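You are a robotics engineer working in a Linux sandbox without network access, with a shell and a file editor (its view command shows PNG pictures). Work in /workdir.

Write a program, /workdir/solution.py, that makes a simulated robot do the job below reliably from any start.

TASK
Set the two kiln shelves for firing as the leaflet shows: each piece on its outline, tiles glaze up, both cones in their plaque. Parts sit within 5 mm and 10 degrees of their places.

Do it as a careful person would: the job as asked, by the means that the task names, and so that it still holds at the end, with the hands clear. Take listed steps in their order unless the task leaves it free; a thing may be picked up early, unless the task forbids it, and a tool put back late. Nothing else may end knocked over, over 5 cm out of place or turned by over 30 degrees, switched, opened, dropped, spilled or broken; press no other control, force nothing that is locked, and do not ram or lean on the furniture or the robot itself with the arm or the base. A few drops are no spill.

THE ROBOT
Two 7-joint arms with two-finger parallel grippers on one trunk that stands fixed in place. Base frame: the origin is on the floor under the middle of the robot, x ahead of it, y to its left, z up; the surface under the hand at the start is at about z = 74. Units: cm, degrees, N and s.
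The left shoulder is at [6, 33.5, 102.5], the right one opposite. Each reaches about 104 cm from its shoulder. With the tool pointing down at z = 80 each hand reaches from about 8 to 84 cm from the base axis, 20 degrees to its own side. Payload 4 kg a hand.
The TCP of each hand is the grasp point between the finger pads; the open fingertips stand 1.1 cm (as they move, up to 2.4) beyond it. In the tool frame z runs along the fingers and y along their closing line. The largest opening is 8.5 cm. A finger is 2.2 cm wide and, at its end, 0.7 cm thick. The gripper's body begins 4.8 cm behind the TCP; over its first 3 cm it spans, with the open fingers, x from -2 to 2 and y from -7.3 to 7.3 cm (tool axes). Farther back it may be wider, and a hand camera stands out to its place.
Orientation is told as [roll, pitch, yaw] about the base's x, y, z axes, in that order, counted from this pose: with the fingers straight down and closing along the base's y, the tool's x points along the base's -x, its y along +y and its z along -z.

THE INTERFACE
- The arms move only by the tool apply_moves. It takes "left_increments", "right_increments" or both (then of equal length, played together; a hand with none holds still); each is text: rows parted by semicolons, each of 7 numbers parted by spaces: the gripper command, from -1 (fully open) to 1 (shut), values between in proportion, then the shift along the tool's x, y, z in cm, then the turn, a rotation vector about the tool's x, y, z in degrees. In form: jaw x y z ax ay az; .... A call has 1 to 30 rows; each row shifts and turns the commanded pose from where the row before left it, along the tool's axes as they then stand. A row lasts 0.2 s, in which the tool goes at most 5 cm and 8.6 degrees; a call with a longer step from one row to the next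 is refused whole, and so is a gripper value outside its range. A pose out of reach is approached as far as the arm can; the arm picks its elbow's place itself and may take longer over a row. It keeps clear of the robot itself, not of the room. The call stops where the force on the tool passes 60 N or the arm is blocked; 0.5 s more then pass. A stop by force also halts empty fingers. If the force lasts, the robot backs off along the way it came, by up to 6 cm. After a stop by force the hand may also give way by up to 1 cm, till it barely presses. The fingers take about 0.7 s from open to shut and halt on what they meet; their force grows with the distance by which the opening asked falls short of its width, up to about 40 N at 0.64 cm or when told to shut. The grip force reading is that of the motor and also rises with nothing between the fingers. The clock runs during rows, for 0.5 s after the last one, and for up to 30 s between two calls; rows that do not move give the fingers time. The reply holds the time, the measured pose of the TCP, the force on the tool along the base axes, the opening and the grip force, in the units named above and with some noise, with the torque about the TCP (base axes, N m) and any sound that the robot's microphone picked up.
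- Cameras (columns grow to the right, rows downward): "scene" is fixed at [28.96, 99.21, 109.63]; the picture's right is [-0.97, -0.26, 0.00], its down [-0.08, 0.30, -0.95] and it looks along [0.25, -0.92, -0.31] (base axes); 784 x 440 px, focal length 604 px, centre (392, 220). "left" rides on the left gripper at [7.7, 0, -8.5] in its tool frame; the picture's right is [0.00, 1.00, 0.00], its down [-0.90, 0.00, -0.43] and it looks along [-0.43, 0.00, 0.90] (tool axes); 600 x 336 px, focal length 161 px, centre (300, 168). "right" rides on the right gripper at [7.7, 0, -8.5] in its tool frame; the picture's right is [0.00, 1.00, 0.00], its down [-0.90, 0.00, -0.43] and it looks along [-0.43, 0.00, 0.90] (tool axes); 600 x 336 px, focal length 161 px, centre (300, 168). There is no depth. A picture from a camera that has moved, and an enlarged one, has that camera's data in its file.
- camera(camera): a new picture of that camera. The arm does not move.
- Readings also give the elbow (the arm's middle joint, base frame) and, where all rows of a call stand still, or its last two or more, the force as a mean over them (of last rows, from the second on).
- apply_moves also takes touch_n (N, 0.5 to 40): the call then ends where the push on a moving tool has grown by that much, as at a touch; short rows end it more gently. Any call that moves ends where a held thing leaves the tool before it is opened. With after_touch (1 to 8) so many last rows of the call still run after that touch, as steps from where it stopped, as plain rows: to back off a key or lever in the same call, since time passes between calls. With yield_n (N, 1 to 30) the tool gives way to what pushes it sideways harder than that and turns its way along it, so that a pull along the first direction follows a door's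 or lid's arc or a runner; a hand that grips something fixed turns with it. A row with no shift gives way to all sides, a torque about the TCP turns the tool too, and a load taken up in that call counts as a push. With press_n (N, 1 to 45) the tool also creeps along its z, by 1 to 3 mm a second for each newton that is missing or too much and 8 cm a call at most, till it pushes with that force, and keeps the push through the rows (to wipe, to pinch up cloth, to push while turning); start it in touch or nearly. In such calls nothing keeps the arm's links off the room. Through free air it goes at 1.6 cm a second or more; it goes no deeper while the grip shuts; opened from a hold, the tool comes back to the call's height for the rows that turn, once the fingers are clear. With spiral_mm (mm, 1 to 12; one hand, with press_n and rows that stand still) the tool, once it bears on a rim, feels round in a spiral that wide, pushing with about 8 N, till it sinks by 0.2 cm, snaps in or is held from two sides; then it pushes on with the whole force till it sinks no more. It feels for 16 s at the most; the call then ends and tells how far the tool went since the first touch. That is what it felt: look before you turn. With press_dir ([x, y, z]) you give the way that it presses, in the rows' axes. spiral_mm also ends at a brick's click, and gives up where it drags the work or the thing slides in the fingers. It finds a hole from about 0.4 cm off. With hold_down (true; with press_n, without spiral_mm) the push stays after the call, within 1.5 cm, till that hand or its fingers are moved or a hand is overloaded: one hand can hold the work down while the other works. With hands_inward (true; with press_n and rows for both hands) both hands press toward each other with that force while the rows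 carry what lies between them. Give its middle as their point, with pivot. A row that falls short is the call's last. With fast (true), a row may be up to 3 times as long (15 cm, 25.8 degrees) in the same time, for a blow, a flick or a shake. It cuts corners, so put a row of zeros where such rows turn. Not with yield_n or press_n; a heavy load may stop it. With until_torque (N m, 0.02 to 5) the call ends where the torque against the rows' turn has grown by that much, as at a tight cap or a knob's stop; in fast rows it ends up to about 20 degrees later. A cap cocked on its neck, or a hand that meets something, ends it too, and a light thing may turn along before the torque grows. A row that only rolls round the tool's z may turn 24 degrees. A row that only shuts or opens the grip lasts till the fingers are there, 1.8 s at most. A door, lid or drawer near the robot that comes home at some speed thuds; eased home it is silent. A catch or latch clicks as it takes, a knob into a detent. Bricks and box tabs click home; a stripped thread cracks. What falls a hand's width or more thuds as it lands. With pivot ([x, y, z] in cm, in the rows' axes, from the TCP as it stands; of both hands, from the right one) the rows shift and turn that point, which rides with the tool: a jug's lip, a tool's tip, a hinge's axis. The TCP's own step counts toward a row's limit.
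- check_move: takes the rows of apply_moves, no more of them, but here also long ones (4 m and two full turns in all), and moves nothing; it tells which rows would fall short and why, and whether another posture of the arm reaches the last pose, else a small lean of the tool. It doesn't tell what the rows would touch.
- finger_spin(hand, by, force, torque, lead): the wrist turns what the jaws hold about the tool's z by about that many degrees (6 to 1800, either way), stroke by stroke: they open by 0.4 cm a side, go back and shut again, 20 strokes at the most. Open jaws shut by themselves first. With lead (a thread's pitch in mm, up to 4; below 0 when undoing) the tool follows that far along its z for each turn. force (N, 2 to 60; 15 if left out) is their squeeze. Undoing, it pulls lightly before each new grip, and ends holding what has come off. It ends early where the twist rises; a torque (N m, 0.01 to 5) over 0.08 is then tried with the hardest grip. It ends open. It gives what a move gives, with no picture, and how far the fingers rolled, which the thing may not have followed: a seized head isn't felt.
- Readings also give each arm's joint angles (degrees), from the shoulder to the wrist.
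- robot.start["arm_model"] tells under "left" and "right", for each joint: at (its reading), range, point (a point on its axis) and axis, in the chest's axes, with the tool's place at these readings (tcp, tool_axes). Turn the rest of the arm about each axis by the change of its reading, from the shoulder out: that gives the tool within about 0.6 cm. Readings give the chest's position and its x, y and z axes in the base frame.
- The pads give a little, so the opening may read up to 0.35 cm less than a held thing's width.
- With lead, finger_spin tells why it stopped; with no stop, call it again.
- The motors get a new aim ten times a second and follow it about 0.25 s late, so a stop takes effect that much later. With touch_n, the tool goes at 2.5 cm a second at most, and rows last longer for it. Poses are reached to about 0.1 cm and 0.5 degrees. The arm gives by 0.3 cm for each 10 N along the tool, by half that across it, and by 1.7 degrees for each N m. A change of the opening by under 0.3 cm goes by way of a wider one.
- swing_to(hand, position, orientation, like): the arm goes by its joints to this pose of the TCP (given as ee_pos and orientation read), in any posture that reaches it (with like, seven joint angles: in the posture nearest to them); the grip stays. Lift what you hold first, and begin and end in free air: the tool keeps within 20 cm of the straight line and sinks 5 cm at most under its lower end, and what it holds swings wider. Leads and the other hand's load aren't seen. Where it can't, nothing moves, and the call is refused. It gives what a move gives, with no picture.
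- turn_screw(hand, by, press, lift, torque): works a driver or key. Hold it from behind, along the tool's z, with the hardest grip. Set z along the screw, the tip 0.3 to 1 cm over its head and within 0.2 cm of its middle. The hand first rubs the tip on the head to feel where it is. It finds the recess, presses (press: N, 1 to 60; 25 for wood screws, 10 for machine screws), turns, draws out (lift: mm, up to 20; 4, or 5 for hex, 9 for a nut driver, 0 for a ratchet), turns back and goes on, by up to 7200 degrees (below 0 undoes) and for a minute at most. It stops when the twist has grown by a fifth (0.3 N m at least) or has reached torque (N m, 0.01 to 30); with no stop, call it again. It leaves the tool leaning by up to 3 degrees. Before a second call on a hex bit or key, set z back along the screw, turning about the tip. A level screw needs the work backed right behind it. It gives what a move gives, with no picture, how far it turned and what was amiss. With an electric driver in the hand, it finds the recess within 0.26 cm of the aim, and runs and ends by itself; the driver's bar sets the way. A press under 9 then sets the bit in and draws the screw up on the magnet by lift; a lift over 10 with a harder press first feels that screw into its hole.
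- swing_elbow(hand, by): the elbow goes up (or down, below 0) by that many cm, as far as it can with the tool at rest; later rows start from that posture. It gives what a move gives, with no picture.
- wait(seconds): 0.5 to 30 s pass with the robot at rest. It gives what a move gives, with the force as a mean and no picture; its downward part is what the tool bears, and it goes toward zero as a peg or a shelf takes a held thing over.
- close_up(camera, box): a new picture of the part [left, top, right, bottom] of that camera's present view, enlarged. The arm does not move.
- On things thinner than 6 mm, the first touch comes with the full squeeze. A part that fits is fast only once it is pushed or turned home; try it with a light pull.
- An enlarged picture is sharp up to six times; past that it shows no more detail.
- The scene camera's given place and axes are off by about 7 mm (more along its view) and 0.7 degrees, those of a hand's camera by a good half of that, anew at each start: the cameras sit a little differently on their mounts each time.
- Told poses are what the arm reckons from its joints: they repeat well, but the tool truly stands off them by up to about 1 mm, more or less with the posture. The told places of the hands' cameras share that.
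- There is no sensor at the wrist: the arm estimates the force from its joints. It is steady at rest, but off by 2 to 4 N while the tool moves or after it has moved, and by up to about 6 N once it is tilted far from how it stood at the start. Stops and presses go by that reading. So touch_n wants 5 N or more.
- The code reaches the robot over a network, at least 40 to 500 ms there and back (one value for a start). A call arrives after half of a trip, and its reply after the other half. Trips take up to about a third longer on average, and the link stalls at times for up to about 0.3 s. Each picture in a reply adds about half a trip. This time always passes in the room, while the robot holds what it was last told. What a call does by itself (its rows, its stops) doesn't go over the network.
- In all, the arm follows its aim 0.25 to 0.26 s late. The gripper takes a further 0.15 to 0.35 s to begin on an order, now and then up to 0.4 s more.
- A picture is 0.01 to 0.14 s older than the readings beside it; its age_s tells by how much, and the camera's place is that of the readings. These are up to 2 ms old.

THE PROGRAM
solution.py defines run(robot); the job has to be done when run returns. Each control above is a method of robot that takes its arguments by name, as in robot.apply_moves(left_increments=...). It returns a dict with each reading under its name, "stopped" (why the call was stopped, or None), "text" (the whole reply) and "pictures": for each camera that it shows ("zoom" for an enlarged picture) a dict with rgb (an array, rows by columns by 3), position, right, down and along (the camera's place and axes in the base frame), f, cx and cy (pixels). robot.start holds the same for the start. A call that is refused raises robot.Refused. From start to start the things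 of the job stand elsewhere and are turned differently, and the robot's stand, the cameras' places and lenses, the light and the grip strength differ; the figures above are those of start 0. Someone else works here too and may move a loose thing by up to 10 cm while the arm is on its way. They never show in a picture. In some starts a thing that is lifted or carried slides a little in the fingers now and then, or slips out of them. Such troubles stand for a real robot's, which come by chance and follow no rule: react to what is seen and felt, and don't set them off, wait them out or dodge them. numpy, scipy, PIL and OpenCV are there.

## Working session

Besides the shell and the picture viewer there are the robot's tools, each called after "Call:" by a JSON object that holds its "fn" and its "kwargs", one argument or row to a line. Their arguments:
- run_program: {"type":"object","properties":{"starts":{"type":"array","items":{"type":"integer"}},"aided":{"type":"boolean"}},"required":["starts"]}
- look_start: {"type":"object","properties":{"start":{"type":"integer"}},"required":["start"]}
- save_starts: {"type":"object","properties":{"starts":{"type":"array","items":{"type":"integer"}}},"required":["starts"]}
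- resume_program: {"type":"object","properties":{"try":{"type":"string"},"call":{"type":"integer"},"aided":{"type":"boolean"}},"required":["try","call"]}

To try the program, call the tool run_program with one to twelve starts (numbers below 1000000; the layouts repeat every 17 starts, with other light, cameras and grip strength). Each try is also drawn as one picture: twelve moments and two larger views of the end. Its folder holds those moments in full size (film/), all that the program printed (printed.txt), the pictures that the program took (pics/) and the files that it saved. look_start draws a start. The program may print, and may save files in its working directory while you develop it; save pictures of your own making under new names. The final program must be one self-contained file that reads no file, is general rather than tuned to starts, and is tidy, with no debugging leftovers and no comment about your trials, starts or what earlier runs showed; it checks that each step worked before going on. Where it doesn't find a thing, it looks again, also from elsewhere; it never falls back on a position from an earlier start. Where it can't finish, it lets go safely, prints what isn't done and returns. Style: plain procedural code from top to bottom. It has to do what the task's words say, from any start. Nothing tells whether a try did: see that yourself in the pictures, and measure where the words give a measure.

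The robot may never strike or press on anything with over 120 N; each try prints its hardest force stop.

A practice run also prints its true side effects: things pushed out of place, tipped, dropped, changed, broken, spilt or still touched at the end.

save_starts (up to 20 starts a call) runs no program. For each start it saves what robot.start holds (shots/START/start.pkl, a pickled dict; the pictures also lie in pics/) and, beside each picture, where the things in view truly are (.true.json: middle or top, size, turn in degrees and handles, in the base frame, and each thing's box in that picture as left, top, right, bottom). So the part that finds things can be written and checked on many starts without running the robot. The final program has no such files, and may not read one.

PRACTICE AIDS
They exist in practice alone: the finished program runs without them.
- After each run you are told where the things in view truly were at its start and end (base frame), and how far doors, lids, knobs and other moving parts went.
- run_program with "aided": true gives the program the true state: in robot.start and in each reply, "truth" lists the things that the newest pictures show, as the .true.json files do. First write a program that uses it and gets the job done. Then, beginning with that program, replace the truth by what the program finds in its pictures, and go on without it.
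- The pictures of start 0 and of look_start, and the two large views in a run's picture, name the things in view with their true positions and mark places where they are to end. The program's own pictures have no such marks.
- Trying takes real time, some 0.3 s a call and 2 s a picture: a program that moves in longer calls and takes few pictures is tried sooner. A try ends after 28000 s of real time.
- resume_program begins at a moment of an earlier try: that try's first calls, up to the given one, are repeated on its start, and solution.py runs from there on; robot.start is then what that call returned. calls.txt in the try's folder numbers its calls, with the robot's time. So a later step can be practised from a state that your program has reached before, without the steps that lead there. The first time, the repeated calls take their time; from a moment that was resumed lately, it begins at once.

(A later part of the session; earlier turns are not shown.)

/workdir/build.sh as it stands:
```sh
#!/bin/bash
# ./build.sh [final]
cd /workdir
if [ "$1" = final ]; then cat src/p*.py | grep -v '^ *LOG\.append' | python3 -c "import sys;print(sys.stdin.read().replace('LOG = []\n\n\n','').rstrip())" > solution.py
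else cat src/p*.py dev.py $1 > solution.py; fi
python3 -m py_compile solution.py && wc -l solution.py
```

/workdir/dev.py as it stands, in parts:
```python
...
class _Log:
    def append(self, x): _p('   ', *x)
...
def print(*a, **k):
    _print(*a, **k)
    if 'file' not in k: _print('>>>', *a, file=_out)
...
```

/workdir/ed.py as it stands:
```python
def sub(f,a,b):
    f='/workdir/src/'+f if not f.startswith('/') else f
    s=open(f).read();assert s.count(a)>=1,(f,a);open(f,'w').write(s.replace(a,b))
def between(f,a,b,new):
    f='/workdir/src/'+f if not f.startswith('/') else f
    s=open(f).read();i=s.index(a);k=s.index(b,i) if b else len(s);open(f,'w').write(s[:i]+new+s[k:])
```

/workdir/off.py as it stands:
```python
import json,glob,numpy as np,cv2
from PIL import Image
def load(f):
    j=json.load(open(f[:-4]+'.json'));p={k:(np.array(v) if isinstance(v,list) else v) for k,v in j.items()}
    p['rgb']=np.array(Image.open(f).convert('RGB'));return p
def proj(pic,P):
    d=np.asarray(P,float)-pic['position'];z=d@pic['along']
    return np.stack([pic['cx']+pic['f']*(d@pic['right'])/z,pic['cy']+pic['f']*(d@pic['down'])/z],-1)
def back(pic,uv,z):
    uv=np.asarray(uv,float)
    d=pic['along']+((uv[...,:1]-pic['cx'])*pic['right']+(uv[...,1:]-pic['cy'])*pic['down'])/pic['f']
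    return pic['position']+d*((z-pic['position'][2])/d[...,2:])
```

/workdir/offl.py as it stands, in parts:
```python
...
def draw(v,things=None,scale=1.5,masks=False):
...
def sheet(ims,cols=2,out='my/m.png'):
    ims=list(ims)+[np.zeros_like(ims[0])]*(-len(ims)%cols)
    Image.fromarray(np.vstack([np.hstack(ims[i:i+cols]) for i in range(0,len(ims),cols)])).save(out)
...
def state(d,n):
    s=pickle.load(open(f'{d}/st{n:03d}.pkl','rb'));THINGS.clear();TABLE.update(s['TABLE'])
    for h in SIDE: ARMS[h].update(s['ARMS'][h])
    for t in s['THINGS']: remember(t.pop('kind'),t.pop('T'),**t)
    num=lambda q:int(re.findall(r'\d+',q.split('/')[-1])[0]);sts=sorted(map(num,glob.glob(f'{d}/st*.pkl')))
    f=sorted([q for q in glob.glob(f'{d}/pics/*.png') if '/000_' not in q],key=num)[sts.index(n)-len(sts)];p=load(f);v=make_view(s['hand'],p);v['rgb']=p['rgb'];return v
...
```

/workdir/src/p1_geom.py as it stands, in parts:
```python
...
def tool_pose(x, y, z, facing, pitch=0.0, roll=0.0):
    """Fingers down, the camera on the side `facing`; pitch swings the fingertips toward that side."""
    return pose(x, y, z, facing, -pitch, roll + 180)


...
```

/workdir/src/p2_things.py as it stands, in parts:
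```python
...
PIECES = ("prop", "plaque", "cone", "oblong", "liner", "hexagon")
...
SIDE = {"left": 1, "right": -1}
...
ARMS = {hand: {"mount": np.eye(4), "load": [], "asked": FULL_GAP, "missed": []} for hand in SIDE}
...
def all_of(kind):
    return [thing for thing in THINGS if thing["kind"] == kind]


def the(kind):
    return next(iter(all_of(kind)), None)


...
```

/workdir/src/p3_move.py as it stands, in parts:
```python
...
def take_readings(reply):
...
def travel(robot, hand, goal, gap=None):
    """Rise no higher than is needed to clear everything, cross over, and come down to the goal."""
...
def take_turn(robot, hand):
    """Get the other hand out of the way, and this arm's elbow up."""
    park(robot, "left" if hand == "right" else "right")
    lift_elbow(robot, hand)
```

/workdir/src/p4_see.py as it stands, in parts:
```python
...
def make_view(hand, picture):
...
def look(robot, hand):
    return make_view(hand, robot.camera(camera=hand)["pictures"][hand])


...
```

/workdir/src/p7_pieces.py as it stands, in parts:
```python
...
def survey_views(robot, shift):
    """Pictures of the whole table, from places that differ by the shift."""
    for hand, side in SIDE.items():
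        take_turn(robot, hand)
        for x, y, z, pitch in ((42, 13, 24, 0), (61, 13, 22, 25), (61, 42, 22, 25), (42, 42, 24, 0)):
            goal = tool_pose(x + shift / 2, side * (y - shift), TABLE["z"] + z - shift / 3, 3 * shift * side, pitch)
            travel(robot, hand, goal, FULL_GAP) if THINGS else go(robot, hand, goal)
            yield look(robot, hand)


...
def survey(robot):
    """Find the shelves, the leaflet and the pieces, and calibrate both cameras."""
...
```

View /workdir/my/m.png

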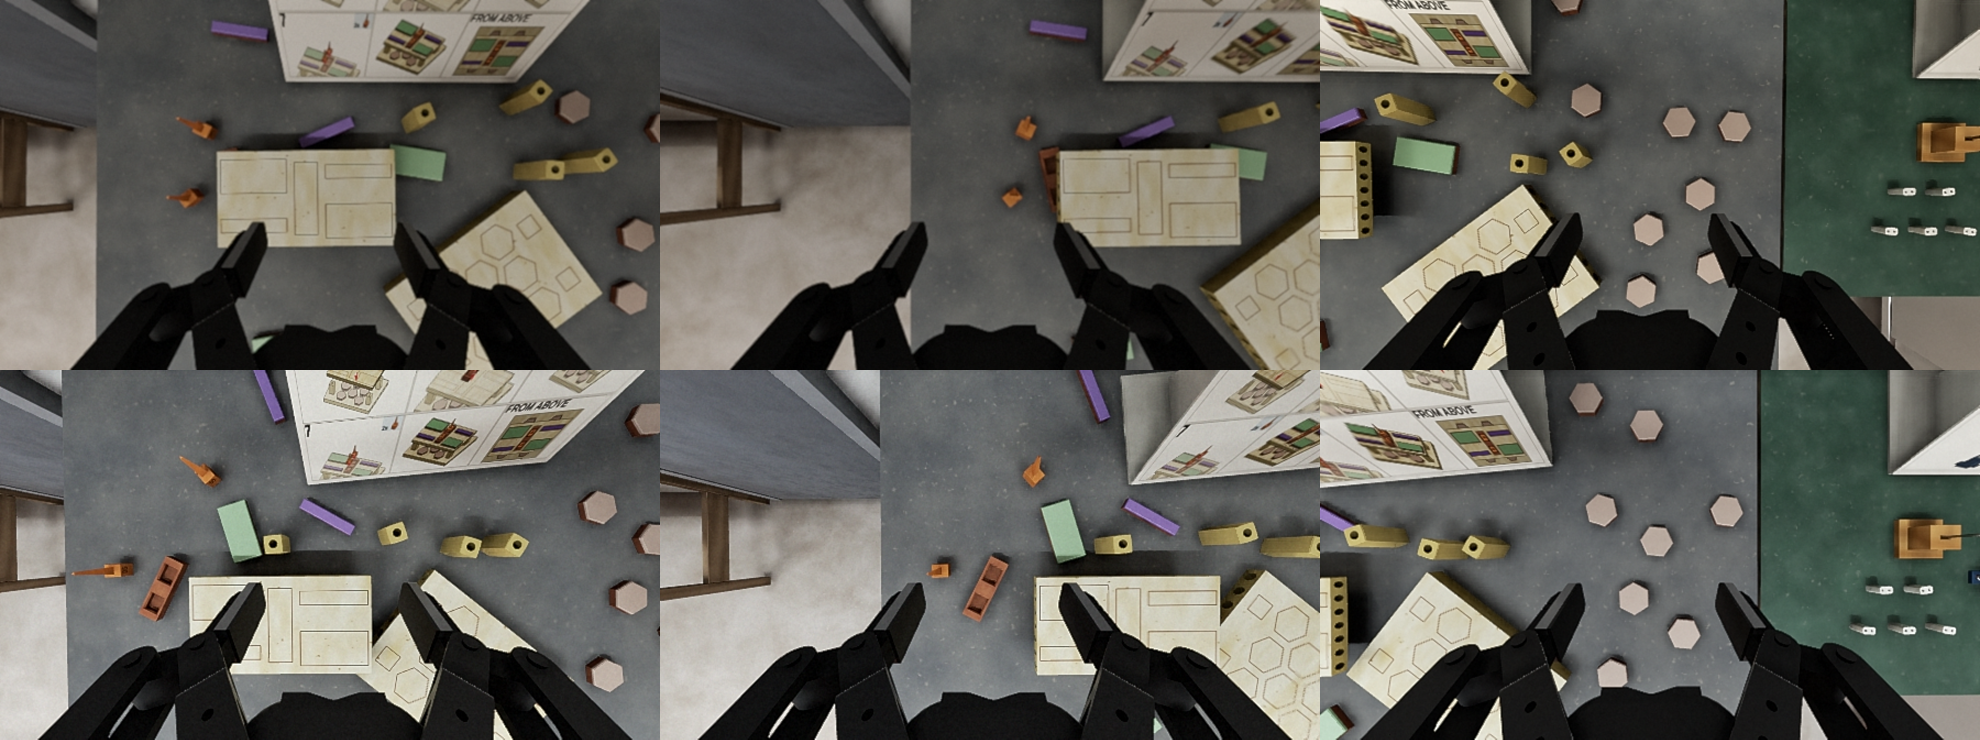

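```bash
cd /workdir && python3 - <<'E'
from ed import *
sub('p7_pieces.py','((42, 13, 24, 0), (61, 13, 22, 25), (61, 42, 22, 25), (42, 42, 24, 0))','((44, 13, 24, 5), (63, 13, 21, 38), (66, 42, 21, 38), (44, 42, 24, 5))')
E
cat > x1.py <<'E'
def _run(robot):
    take_readings(robot.start)
    for hand, arm in ARMS.items():
        arm["aim"] = arm["at"]
        arm["first view"] = make_view(hand, robot.start["pictures"][hand])
    ok = survey(robot)
    for hand, s in SIDE.items():
        take_turn(robot, hand)
        for y, f in ((45, -35), (15, 0)):
            travel(robot, hand, tool_pose(62, s * y, 94, s * f, 50)); look(robot, hand)
    print(ok, [(k, len(all_of(k))) for k in PIECES])
E
./build.sh x1.py
```

```text
1625 solution.py
```

Call:
{"fn": "run_program", "kwargs": {
  "starts": [3,4]
}}

```text
start 3: the program ran to its end; ended at 126 s after 48 calls; force stops 0; side effects: none; picture: runs/019_start3/film.png
truly, at the start (base frame, cm): bottom shelf middle [43.2, -9.3, 75.1], turned 52.0 degrees; upper shelf middle [52.8, 20.9, 78.2], turned -89.0 degrees; small hexagon middle [56.3, -39.3, 74.5], turned -58.0 degrees; small hexagon middle [71.8, -55.8, 74.5], turned -97.0 degrees; small hexagon middle [91.9, -30.8, 74.5], turned -89.0 degrees; small hexagon middle [49.9, -48.2, 74.5], turned -156.0 degrees; small hexagon middle [42.6, -35.4, 74.5], turned -113.0 degrees; small hexagon middle [66.4, -43.3, 74.5], turned 25.0 degrees; small hexagon middle [72.0, -33.5, 74.5], turned -47.0 degrees; small hexagon middle [87.1, -41.6, 74.5], turned 32.0 degrees; shelf prop middle [67.1, 3.1, 76.5], turned 19.0 degrees; shelf prop middle [65.3, -15.0, 76.5], turned -31.0 degrees; shelf prop middle [65.4, 21.9, 76.5], turned -83.0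 degrees; shelf prop middle [65.0, -8.1, 76.5], turned -106.0 degrees; small oblong middle [31.9, 17.0, 74.5], turned 129.0 degrees; short liner middle [70.3, 13.8, 74.5], turned 61.0 degrees
truly, at the end (base frame, cm): bottom shelf middle [43.2, -9.3, 75.1], turned 52.0 degrees; upper shelf middle [52.8, 20.9, 78.2], turned -89.0 degrees; small hexagon middle [56.3, -39.3, 74.5], turned -58.0 degrees; small hexagon middle [71.8, -55.8, 74.5], turned -97.0 degrees; small hexagon middle [91.9, -30.8, 74.5], turned -89.0 degrees; small hexagon middle [49.9, -48.2, 74.5], turned -156.0 degrees; small hexagon middle [42.6, -35.4, 74.5], turned -113.0 degrees; small hexagon middle [66.4, -43.3, 74.5], turned 25.0 degrees; small hexagon middle [72.0, -33.5, 74.5], turned -47.0 degrees; small hexagon middle [87.1, -41.6, 74.5], turned 32.0 degrees; shelf prop middle [67.1, 3.1, 76.5], turned 19.0 degrees; shelf prop middle [65.3, -15.0, 76.5], turned -31.0 degrees; shelf prop middle [65.4, 21.9, 76.5], turned -83.0 degrees; shelf prop middle [65.0, -8.1, 76.5], turned -106.0 degrees; small oblong middle [31.9, 17.0, 74.5], turned 129.0 degrees; short liner middle [70.3, 13.8, 74.5], turned 61.0 degrees
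True [('prop', 4), ('plaque', 1), ('cone', 2), ('oblong', 2), ('liner', 2), ('hexagon', 8)]

start 4: the program ran to its end; ended at 111 s after 47 calls; force stops 0; side effects: none; picture: runs/019_start4/film.png
truly, at the start (base frame, cm): bottom shelf middle [45.9, -15.1, 75.1], turned 127.0 degrees; upper shelf middle [62.6, 16.9, 78.2], turned -89.0 degrees; small hexagon middle [55.7, -42.3, 74.5], turned -113.0 degrees; small hexagon middle [62.1, -51.6, 74.5], turned 59.0 degrees; small hexagon middle [75.1, -47.7, 74.5], turned 34.0 degrees; small hexagon middle [44.4, -41.0, 74.5], turned 114.0 degrees; small hexagon middle [48.8, -53.7, 74.5], turned -8.0 degrees; small hexagon middle [97.1, -27.5, 74.5], turned -139.0 degrees; small hexagon middle [78.8, -31.1, 74.5], turned -4.0 degrees; small hexagon middle [74.3, -57.7, 74.5], turned -155.0 degrees; shelf prop middle [68.7, -30.2, 76.5], turned -145.0 degrees; shelf prop middle [79.4, -20.0, 76.5], turned -42.0 degrees; shelf prop middle [76.0, -1.8, 76.5], turned -159.0 degrees; shelf prop middle [67.1, -22.2, 76.5], turned 174.0 degrees; small oblong middle [68.8, -2.4, 74.5], turned -99.0 degrees; short liner middle [74.3, 13.7, 74.5], turned -67.0 degrees
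truly, at the end (base frame, cm): bottom shelf middle [45.9, -15.1, 75.1], turned 127.0 degrees; upper shelf middle [62.6, 16.9, 78.2], turned -89.0 degrees; small hexagon middle [55.7, -42.3, 74.5], turned -113.0 degrees; small hexagon middle [62.1, -51.6, 74.5], turned 59.0 degrees; small hexagon middle [75.1, -47.7, 74.5], turned 34.0 degrees; small hexagon middle [44.4, -41.0, 74.5], turned 114.0 degrees; small hexagon middle [48.8, -53.7, 74.5], turned -8.0 degrees; small hexagon middle [97.1, -27.5, 74.5], turned -139.0 degrees; small hexagon middle [78.8, -31.1, 74.5], turned -4.0 degrees; small hexagon middle [74.3, -57.7, 74.5], turned -155.0 degrees; shelf prop middle [68.7, -30.2, 76.5], turned -145.0 degrees; shelf prop middle [79.4, -20.0, 76.5], turned -42.0 degrees; shelf prop middle [76.0, -1.8, 76.5], turned -159.0 degrees; shelf prop middle [67.1, -22.2, 76.5], turned 174.0 degrees; small oblong middle [68.8, -2.4, 74.5], turned -99.0 degrees; short liner middle [74.3, 13.7, 74.5], turned -67.0 degrees
True [('prop', 4), ('plaque', 0), ('cone', 2), ('oblong', 2), ('liner', 2), ('hexagon', 8)]
```

```bash
cd /workdir && cat > t8.py <<'E'
from offl import *
ims=[]
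for s in (3,4):
    d=f'runs/019_start{s}';sts=sorted(int(f[-7:-4]) for f in glob.glob(d+'/st???.pkl'))
    for k in (-4,-3,-2):
        v=state(d,sts[k]);ims.append(draw(v,[the('leaflet')],1.1))
sheet(ims,3)
E
python3 t8.py
```

```text
(no output)
```

View /workdir/my/m.png

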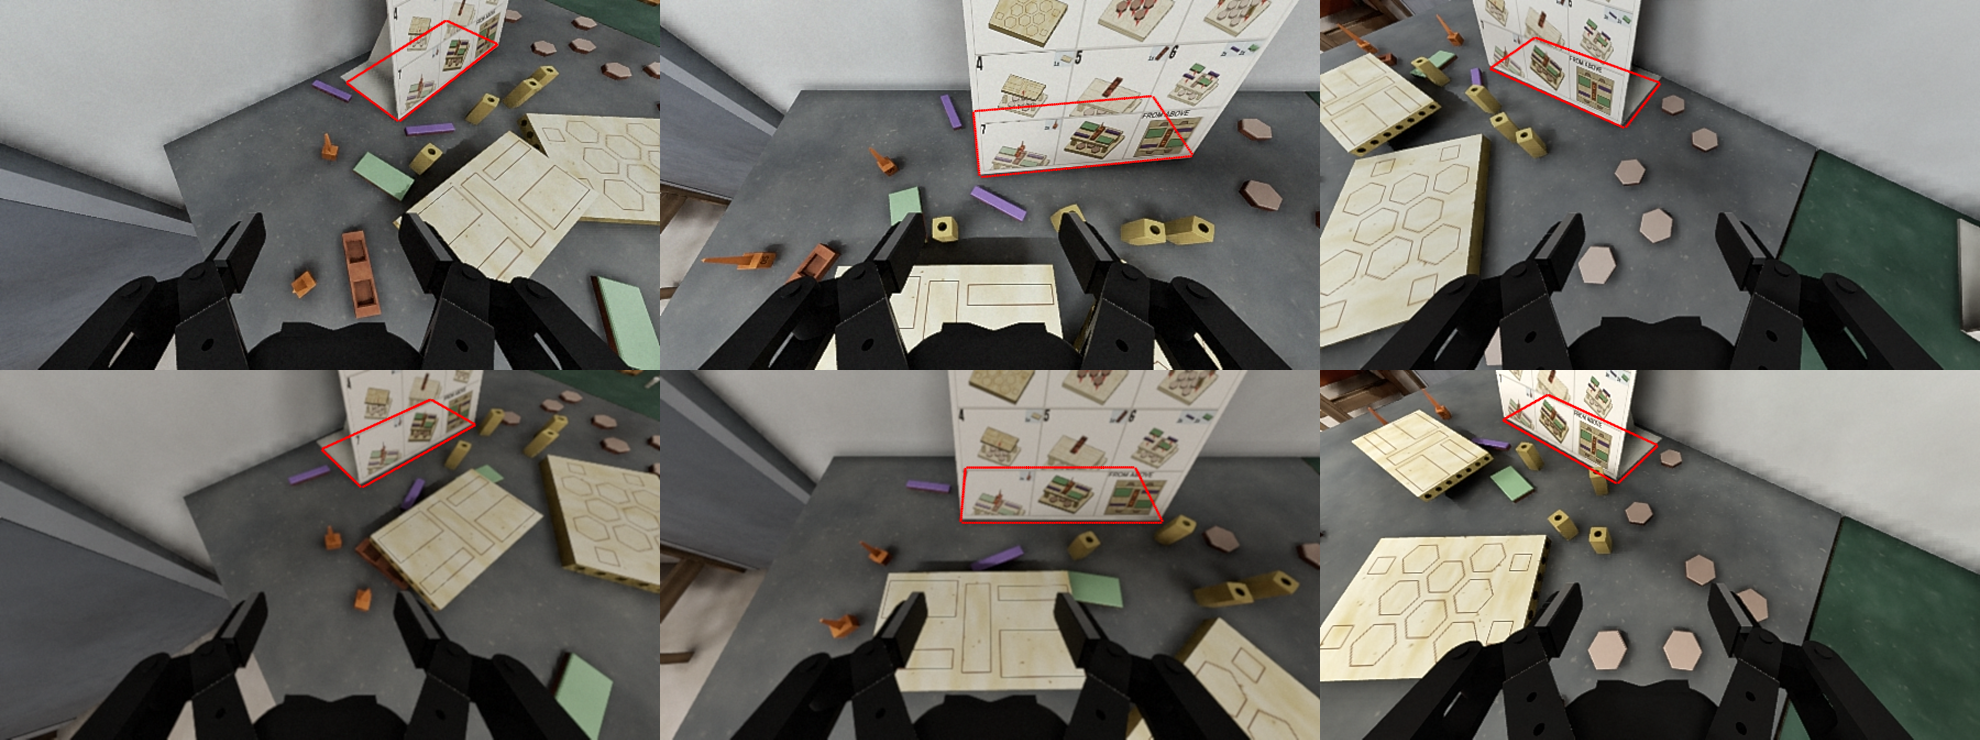

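```bash
cd /workdir && ls && wc -l src/*.py && cat build.sh && cat src/p1_geom.py src/p2_things.py
```

```text
__pycache__
build.sh
col.py
dev.py
ed.py
geo.py
geo2.py
geo3.py
kin0.py
lg.sh
lib0.py
lib1.py
mont.py
my
off.py
offl.py
p1_geom.py
p2_see.py
pics
runs
shots
solution.py
src
start0
t1.py
t10.py
t11.py
t2.py
t3.py
t4.py
t5.py
t6.py
t7.py
t8.py
t9.py
x1.py
  134 src/p1_geom.py
  169 src/p2_things.py
  156 src/p3_move.py
  165 src/p4_see.py
  224 src/p5_find.py
  131 src/p6_plan.py
  372 src/p7_pieces.py
  176 src/p8_shelf.py
   31 src/p9_run.py
 1558 total
#!/bin/bash
# ./build.sh [final]
cd /workdir
if [ "$1" = final ]; then cat src/p*.py | grep -v '^ *LOG\.append' | python3 -c "import sys;print(sys.stdin.read().replace('LOG = []\n\n\n','').rstrip())" > solution.py
else cat src/p*.py dev.py $1 > solution.py; fi
python3 -m py_compile solution.py && wc -l solution.py
"""Loads two kiln shelves as the leaflet shows: hexagons, props, upper shelf, plaque, tiles and cones.

The hand cameras find every piece. Each one is looked at before it is picked, again in the fingers over
its outline, and once more after it is let go. Both hands together carry the upper shelf.
"""
from functools import lru_cache
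from itertools import product

import cv2
import numpy as np
from scipy.optimize import nnls
from scipy.spatial import ConvexHull
from scipy.spatial.transform import Rotation

# ---------------------------------------------------------------- poses (4 x 4 matrices; cm and degrees)

UP = np.array([0.0, 0.0, 1.0])
inv = np.linalg.inv
norm = np.linalg.norm


def pose(x=0.0, y=0.0, z=0.0, yaw=0.0, pitch=0.0, roll=0.0):
    T = np.eye(4)
    T[:3, :3] = Rotation.from_euler("xyz", [roll, pitch, yaw], degrees=True).as_matrix()
    T[:3, 3] = x, y, z
    return T


def twist(v):
    """The pose of a shift and a rotation vector."""
    T = np.eye(4)
    T[:3, :3] = Rotation.from_rotvec(v[3:], degrees=True).as_matrix()
    T[:3, 3] = v[:3]
    return T


def untwist(T):
    return np.r_[T[:3, 3], Rotation.from_matrix(T[:3, :3]).as_rotvec(degrees=True)]


def apart(A, B):
    """The distance and the angle between two poses."""
    return norm(untwist(inv(A) @ B).reshape(2, 3), axis=1)


def moved(T, shift):
    T = T.copy()
    T[:3, 3] += shift
    return T


def carry(T, points):
    return np.asarray(points) @ T[:3, :3].T + T[:3, 3]


def bearing(way):
    return np.degrees(np.arctan2(way[1], way[0]))


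def heading(angle):
    return np.array([np.cos(np.radians(angle)), np.sin(np.radians(angle)), 0.0])


def tilt_of(T):
    return np.degrees(np.arccos(np.clip(T[2, 2], -1, 1)))


def wrap(angle, period=360.0):
    return (angle + period / 2) % period - period / 2


def tool_pose(x, y, z, facing, pitch=0.0, roll=0.0):
    """Fingers down, the camera on the side `facing`; pitch swings the fingertips toward that side."""
    return pose(x, y, z, facing, -pitch, roll + 180)


def tool_numbers(T):
    roll, pitch, facing = Rotation.from_matrix(T[:3, :3]).as_euler("xyz", degrees=True)
    return np.r_[T[:3, 3], facing, -pitch, wrap(roll - 180)]


# ---------------------------------------------------------------- convex solids

def rect(length, width, z, x=0.0, y=0.0):
    return np.array([[x + a * length / 2, y + b * width / 2, z] for a, b in ((1, 1), (-1, 1), (-1, -1), (1, -1))])


def polygon(sides, radius, z, x=0.0, y=0.0):
    a = np.arange(sides) * 2 * np.pi / sides
    return np.c_[x + radius * np.cos(a), y + radius * np.sin(a), np.full(sides, z)]


def ring(corners):
    return list(zip(corners, np.roll(corners, -1, axis=0)))


def prism(foot, top):
    return ring(foot) + ring(top) + list(zip(foot, top))


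def solid(*corners):
    corners = np.vstack(corners)
    return {"corners": corners, "planes": np.unique(ConvexHull(corners).equations.round(6), axis=0)}


def placed(T, solids):
    back = inv(T)
    return [{"corners": carry(T, s["corners"]), "planes": s["planes"] @ back} for s in solids]


def levels(solids):
    """The lowest and the highest z of the solids."""
    z = np.concatenate([s["corners"][:, 2] for s in solids])
    return z.min(), z.max()


def beyond_faces(solids, others):
    """For each pair, how far the other solid lies outside the face that parts them best."""
    planes = np.vstack([s["planes"] for s in solids])
    heights = planes[:, :3] @ np.vstack([s["corners"] for s in others]).T + planes[:, 3:]
    least = np.minimum.reduceat(heights, np.cumsum([0] + [len(s["corners"]) for s in others[:-1]]), axis=1)
    return np.maximum.reduceat(least, np.cumsum([0] + [len(s["planes"]) for s in solids[:-1]]), axis=0)


def distances(solids, others):
    """The gap between each pair of solids: exact where it is small, else a lower bound."""
    gaps = np.maximum(beyond_faces(solids, others), beyond_faces(others, solids).T)
    for i, k in zip(*np.nonzero(gaps < 1.5)):
        links = (solids[i]["corners"][:, None] - others[k]["corners"]).reshape(-1, 3)
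        mix = nnls(np.vstack([links.T, np.ones(len(links))]), np.r_[0, 0, 0, 1.0], maxiter=1000)[0]
        gaps[i, k] = norm(mix @ links) / mix.sum()
    return gaps


# ---------------------------------------------------------------- the kit (origins at the middle of the foot)

def dots(segments, spacing):
    """Points along the segments, with the segments' directions."""
    points, ways = [], []
    for a, b in segments:
        n = max(1, round(norm(b - a) / spacing) - 1)
        points += [a + (b - a) * (k + 1) / (n + 1) for k in range(n)]
        ways += [(b - a) / norm(b - a)] * n
    return np.array(points).reshape(-1, 3), np.array(ways).reshape(-1, 3)


def shape(solids, edges=(), lines=(), bevels=(), rims=(), feet=(), spacing=0.3, **facts):
    """A form: its solids, and what to look for in pictures.

    Lines are drawn ones, bevels show only in outline, rims are brighter on their inner side and feet darker."""
    groups = edges, lines, bevels, rims, feet
    points, ways = dots([segment for group in groups for segment in group], spacing)
    sort = np.repeat(["edge", "line", "bevel", "rim", "foot"], [len(dots(group, spacing)[0]) for group in groups])
    return {"solids": solids, "opaque": solids, "painted": [s["corners"] for s in solids],
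            "points": points, "ways": ways, "sort": sort, **facts}


def shelf_shape(length, width, height, outlines):
    top = rect(length, width, height)
    lines = [line for outline in outlines for line in ring(outline + height * UP)]
    return shape([solid(top, rect(length, width, 0))], rims=ring(top), lines=lines, spacing=0.7,
                 size=(length, width, height), turns=2)


def tile_shape(foot, top, **facts):
    """A bare wall up to the rim, then glaze, with a bevel from the shoulder to the top."""
    rim, shoulder = foot + 0.72 * UP, foot + 0.88 * UP
    return shape([solid(foot, shoulder, top)], bevels=ring(shoulder) + ring(top), rims=ring(rim), feet=ring(foot),
                 painted=[np.vstack([rim, top])], foot=foot, bite=0.22, **facts)


HEXAGON_SPOTS = [(0, 3.342), (0, -3.342), *product((5.786, -5.786), [0]), *product((5.786, -5.786), (6.684, -6.684))]
PROP_SPOTS = list(product((11.77, -11.77), (5.586, -5.586)))
LINER_SPOTS = [(8.278, 4.19), (-8.278, -4.19)]
OBLONG_SPOTS = [(8.278, -3.591), (-8.278, 3.591)]
POCKET_SPOTS = [(2.8, 0), (-2.8, 0)]
STAND_HEIGHT = 3.5
PROP = rect(2.69, 2.69, 0), rect(2.69, 2.69, 5.05)
PLAQUE = rect(11.2, 3.4, 0), rect(11.2, 3.4, 1.2)
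POCKETS = [edge for s in POCKET_SPOTS for edge in ring(rect(3.34, 2.74, 1.2, *s)) + ring(rect(2.94, 2.34, 1, *s))]
CONE_BASE = rect(2.77, 2.17, 0), rect(2.77, 2.17, 1.92)
CONE_SPIRE = polygon(3, 0.77, 1.92, 0.11), polygon(3, 0.26, 6.18, 0.6)

# turns: how many ways round it fits. holds: the camera's side and the width between the fingers.
# bite: the fingertips' height over its foot. slack: how far from its middle it may be held.
FORMS = {
    "bottom shelf": shelf_shape(30, 22, 2.2, [polygon(6, 3.077, 0, *s) for s in HEXAGON_SPOTS]
                                + [rect(3.04, 3.04, 0, *s) for s in PROP_SPOTS]),
    "upper shelf": shelf_shape(28, 15, 1.5, [rect(3.64, 11.42, 0)] + [rect(10.42, 2.14, 0, *s) for s in LINER_SPOTS]
                               + [rect(10.42, 5.335, 0, *s) for s in OBLONG_SPOTS]),
    "hexagon": tile_shape(polygon(6, 2.91, 0), polygon(6, 2.81, 1.03),
                          turns=6, holds=[(a, 5.08) for a in range(0, 360, 60)], slack=[0]),
    "liner": tile_shape(rect(10.12, 1.86, 0), rect(9.94, 1.68, 1.03),
                        turns=2, holds=[(0, 1.9), (180, 1.9)], slack=[0, 2.5, -2.5]),
    "oblong": tile_shape(rect(10.12, 5.04, 0), rect(9.94, 4.86, 1.03),
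                         turns=2, holds=[(0, 5.08), (180, 5.08)], slack=[0, 2, -2]),
    "prop": shape([solid(*PROP)], prism(*PROP) + ring(polygon(12, 0.66, 5.05)),
                  turns=4, holds=[(a, 2.8) for a in range(0, 360, 90)], bite=2.0, slack=[0]),
    "plaque": shape([solid(*PLAQUE)], prism(*PLAQUE) + POCKETS, opaque=[solid(PLAQUE[0], PLAQUE[0] + UP)],
                    foot=PLAQUE[0], turns=2, holds=[(0, 3.4), (180, 3.4)], bite=0.22, slack=[0, 2, -2]),
    "cone": shape([solid(*CONE_BASE), solid(*CONE_SPIRE)], prism(*CONE_BASE) + prism(*CONE_SPIRE)[3:], spacing=0.2,
                  turns=1, holds=[(0, 2.2), (180, 2.2), (90, 2.8), (270, 2.8)], bite=1.05, slack=[0]),
    "stand": shape([solid(rect(17.5, 12, 0), rect(17.5, 12, STAND_HEIGHT))]),
    "leaflet": shape([solid(rect(17, 43, 0, 8), rect(1, 43, 26.5, 16)), solid(rect(2, 300, 0, 20), rect(2, 300, 80, 20))]),
}

# What each kind of piece goes on, and where on it.
SEATS = {
    "hexagon": ("bottom shelf", [pose(*s, 2.2) for s in HEXAGON_SPOTS]),
    "prop": ("bottom shelf", [pose(*s, 2.2) for s in PROP_SPOTS]),
    "upper shelf": ("bottom shelf", [pose(z=7.28)]),
    "plaque": ("upper shelf", [pose(z=1.5, yaw=90)]),
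    "liner": ("upper shelf", [pose(*s, 1.5) for s in LINER_SPOTS]),
    "oblong": ("upper shelf", [pose(*s, 1.5) for s in OBLONG_SPOTS]),
    "cone": ("plaque", [pose(*s, 0.4) for s in POCKET_SPOTS]),
}
PIECES = ("prop", "plaque", "cone", "oblong", "liner", "hexagon")

# ---------------------------------------------------------------- the robot

SIDE = {"left": 1, "right": -1}
UPPER_ARM, FOREARM, WRIST_TO_TCP = 42.1, 31.4, 31.0
FULL_GAP = 8.5
HAND_BODY = [solid(rect(6, 6, -5.6), polygon(8, 4.8, -11), polygon(8, 4.8, -35), rect(3, 4, -8.5, -5)),
             solid(rect(6, 6, -12.5, 7), rect(3, 5, -7, 8))]


def fingertip(gap):
    """How far the fingertips stand beyond the TCP."""
    return np.sqrt(5.75 ** 2 - (gap / 2 - 0.57) ** 2) - 3.3


@lru_cache(None)
def hand_solids(gap):
    """Both fingers with their links, then the palm and, last, the camera; in the tool's frame."""
    g, tip = gap / 2, fingertip(gap)
    bars = [(1.1, (g, tip), (g + 0.75, tip), (g, tip - 3.8), (g + 0.75, tip - 3.8)),
            (0.9, (g + 0.3, tip - 1.4), (g + 1.4, tip - 1.9), (g + 3.1, tip - 4.9), (g + 3.1, tip - 5.6), (g + 0.3, tip - 5)),
            (1.95, (g + 0.15, tip - 4.2), (g + 0.8, tip - 3.8), (g + 1.4, tip - 4.5), (2.2, -8), (0.7, -7.4)),
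            (1.4, (g + 2, tip - 5), (g + 3.1, tip - 5), (6.9, -8.5), (6.2, -9.4), (3, -9))]
    finger = [solid([[s * half, y, z] for y, z in corners for s in (1, -1)]) for half, *corners in bars]
    return finger + placed(pose(yaw=180), finger) + HAND_BODY


def hand_at(T, gap):
    return placed(T, hand_solids(round(min(gap, FULL_GAP), 1)))


# ---------------------------------------------------------------- what is known so far

ARMS = {hand: {"mount": np.eye(4), "load": [], "asked": FULL_GAP, "missed": []} for hand in SIDE}
TABLE = {"z": 74.0}
THINGS = []


def all_of(kind):
    return [thing for thing in THINGS if thing["kind"] == kind]


def the(kind):
    return next(iter(all_of(kind)), None)


def set_pose(thing, T):
    """A thing's bulk reaches down to the table: what is clear of it can be lowered there from above."""
    solids = placed(T, FORMS[thing["kind"]]["solids"])
    bulk = [solid(s["corners"] + 0.1 * UP, s["corners"] * [1, 1, 0]) for s in solids]
    thing.update(T=T, solids=solids, bulk=bulk)


def remember(kind, T, **facts):
    THINGS.append({"kind": kind, "lost": False, "seat": None, **facts})
    set_pose(THINGS[-1], T)
    return THINGS[-1]


def others(*things):
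    return [other for other in THINGS if not any(other is thing for thing in things)]


def load_on(thing):
    """What is seated on this thing."""
    return [other for other in THINGS if other["seat"] is not None and SEATS[other["kind"]][0] == thing["kind"]]


def set_pose_with_load(thing, T):
    for other in load_on(thing):
        set_pose_with_load(other, T @ inv(thing["T"]) @ other["T"])
    set_pose(thing, T)


def forget(*things):
    THINGS[:] = others(*things)


def seats_of(kinds):
    return [(kind, seat) for kind in kinds for seat in range(len(SEATS[kind][1]))]


def solids_of(things):
    return [s for thing in things for s in thing["solids"]]
```

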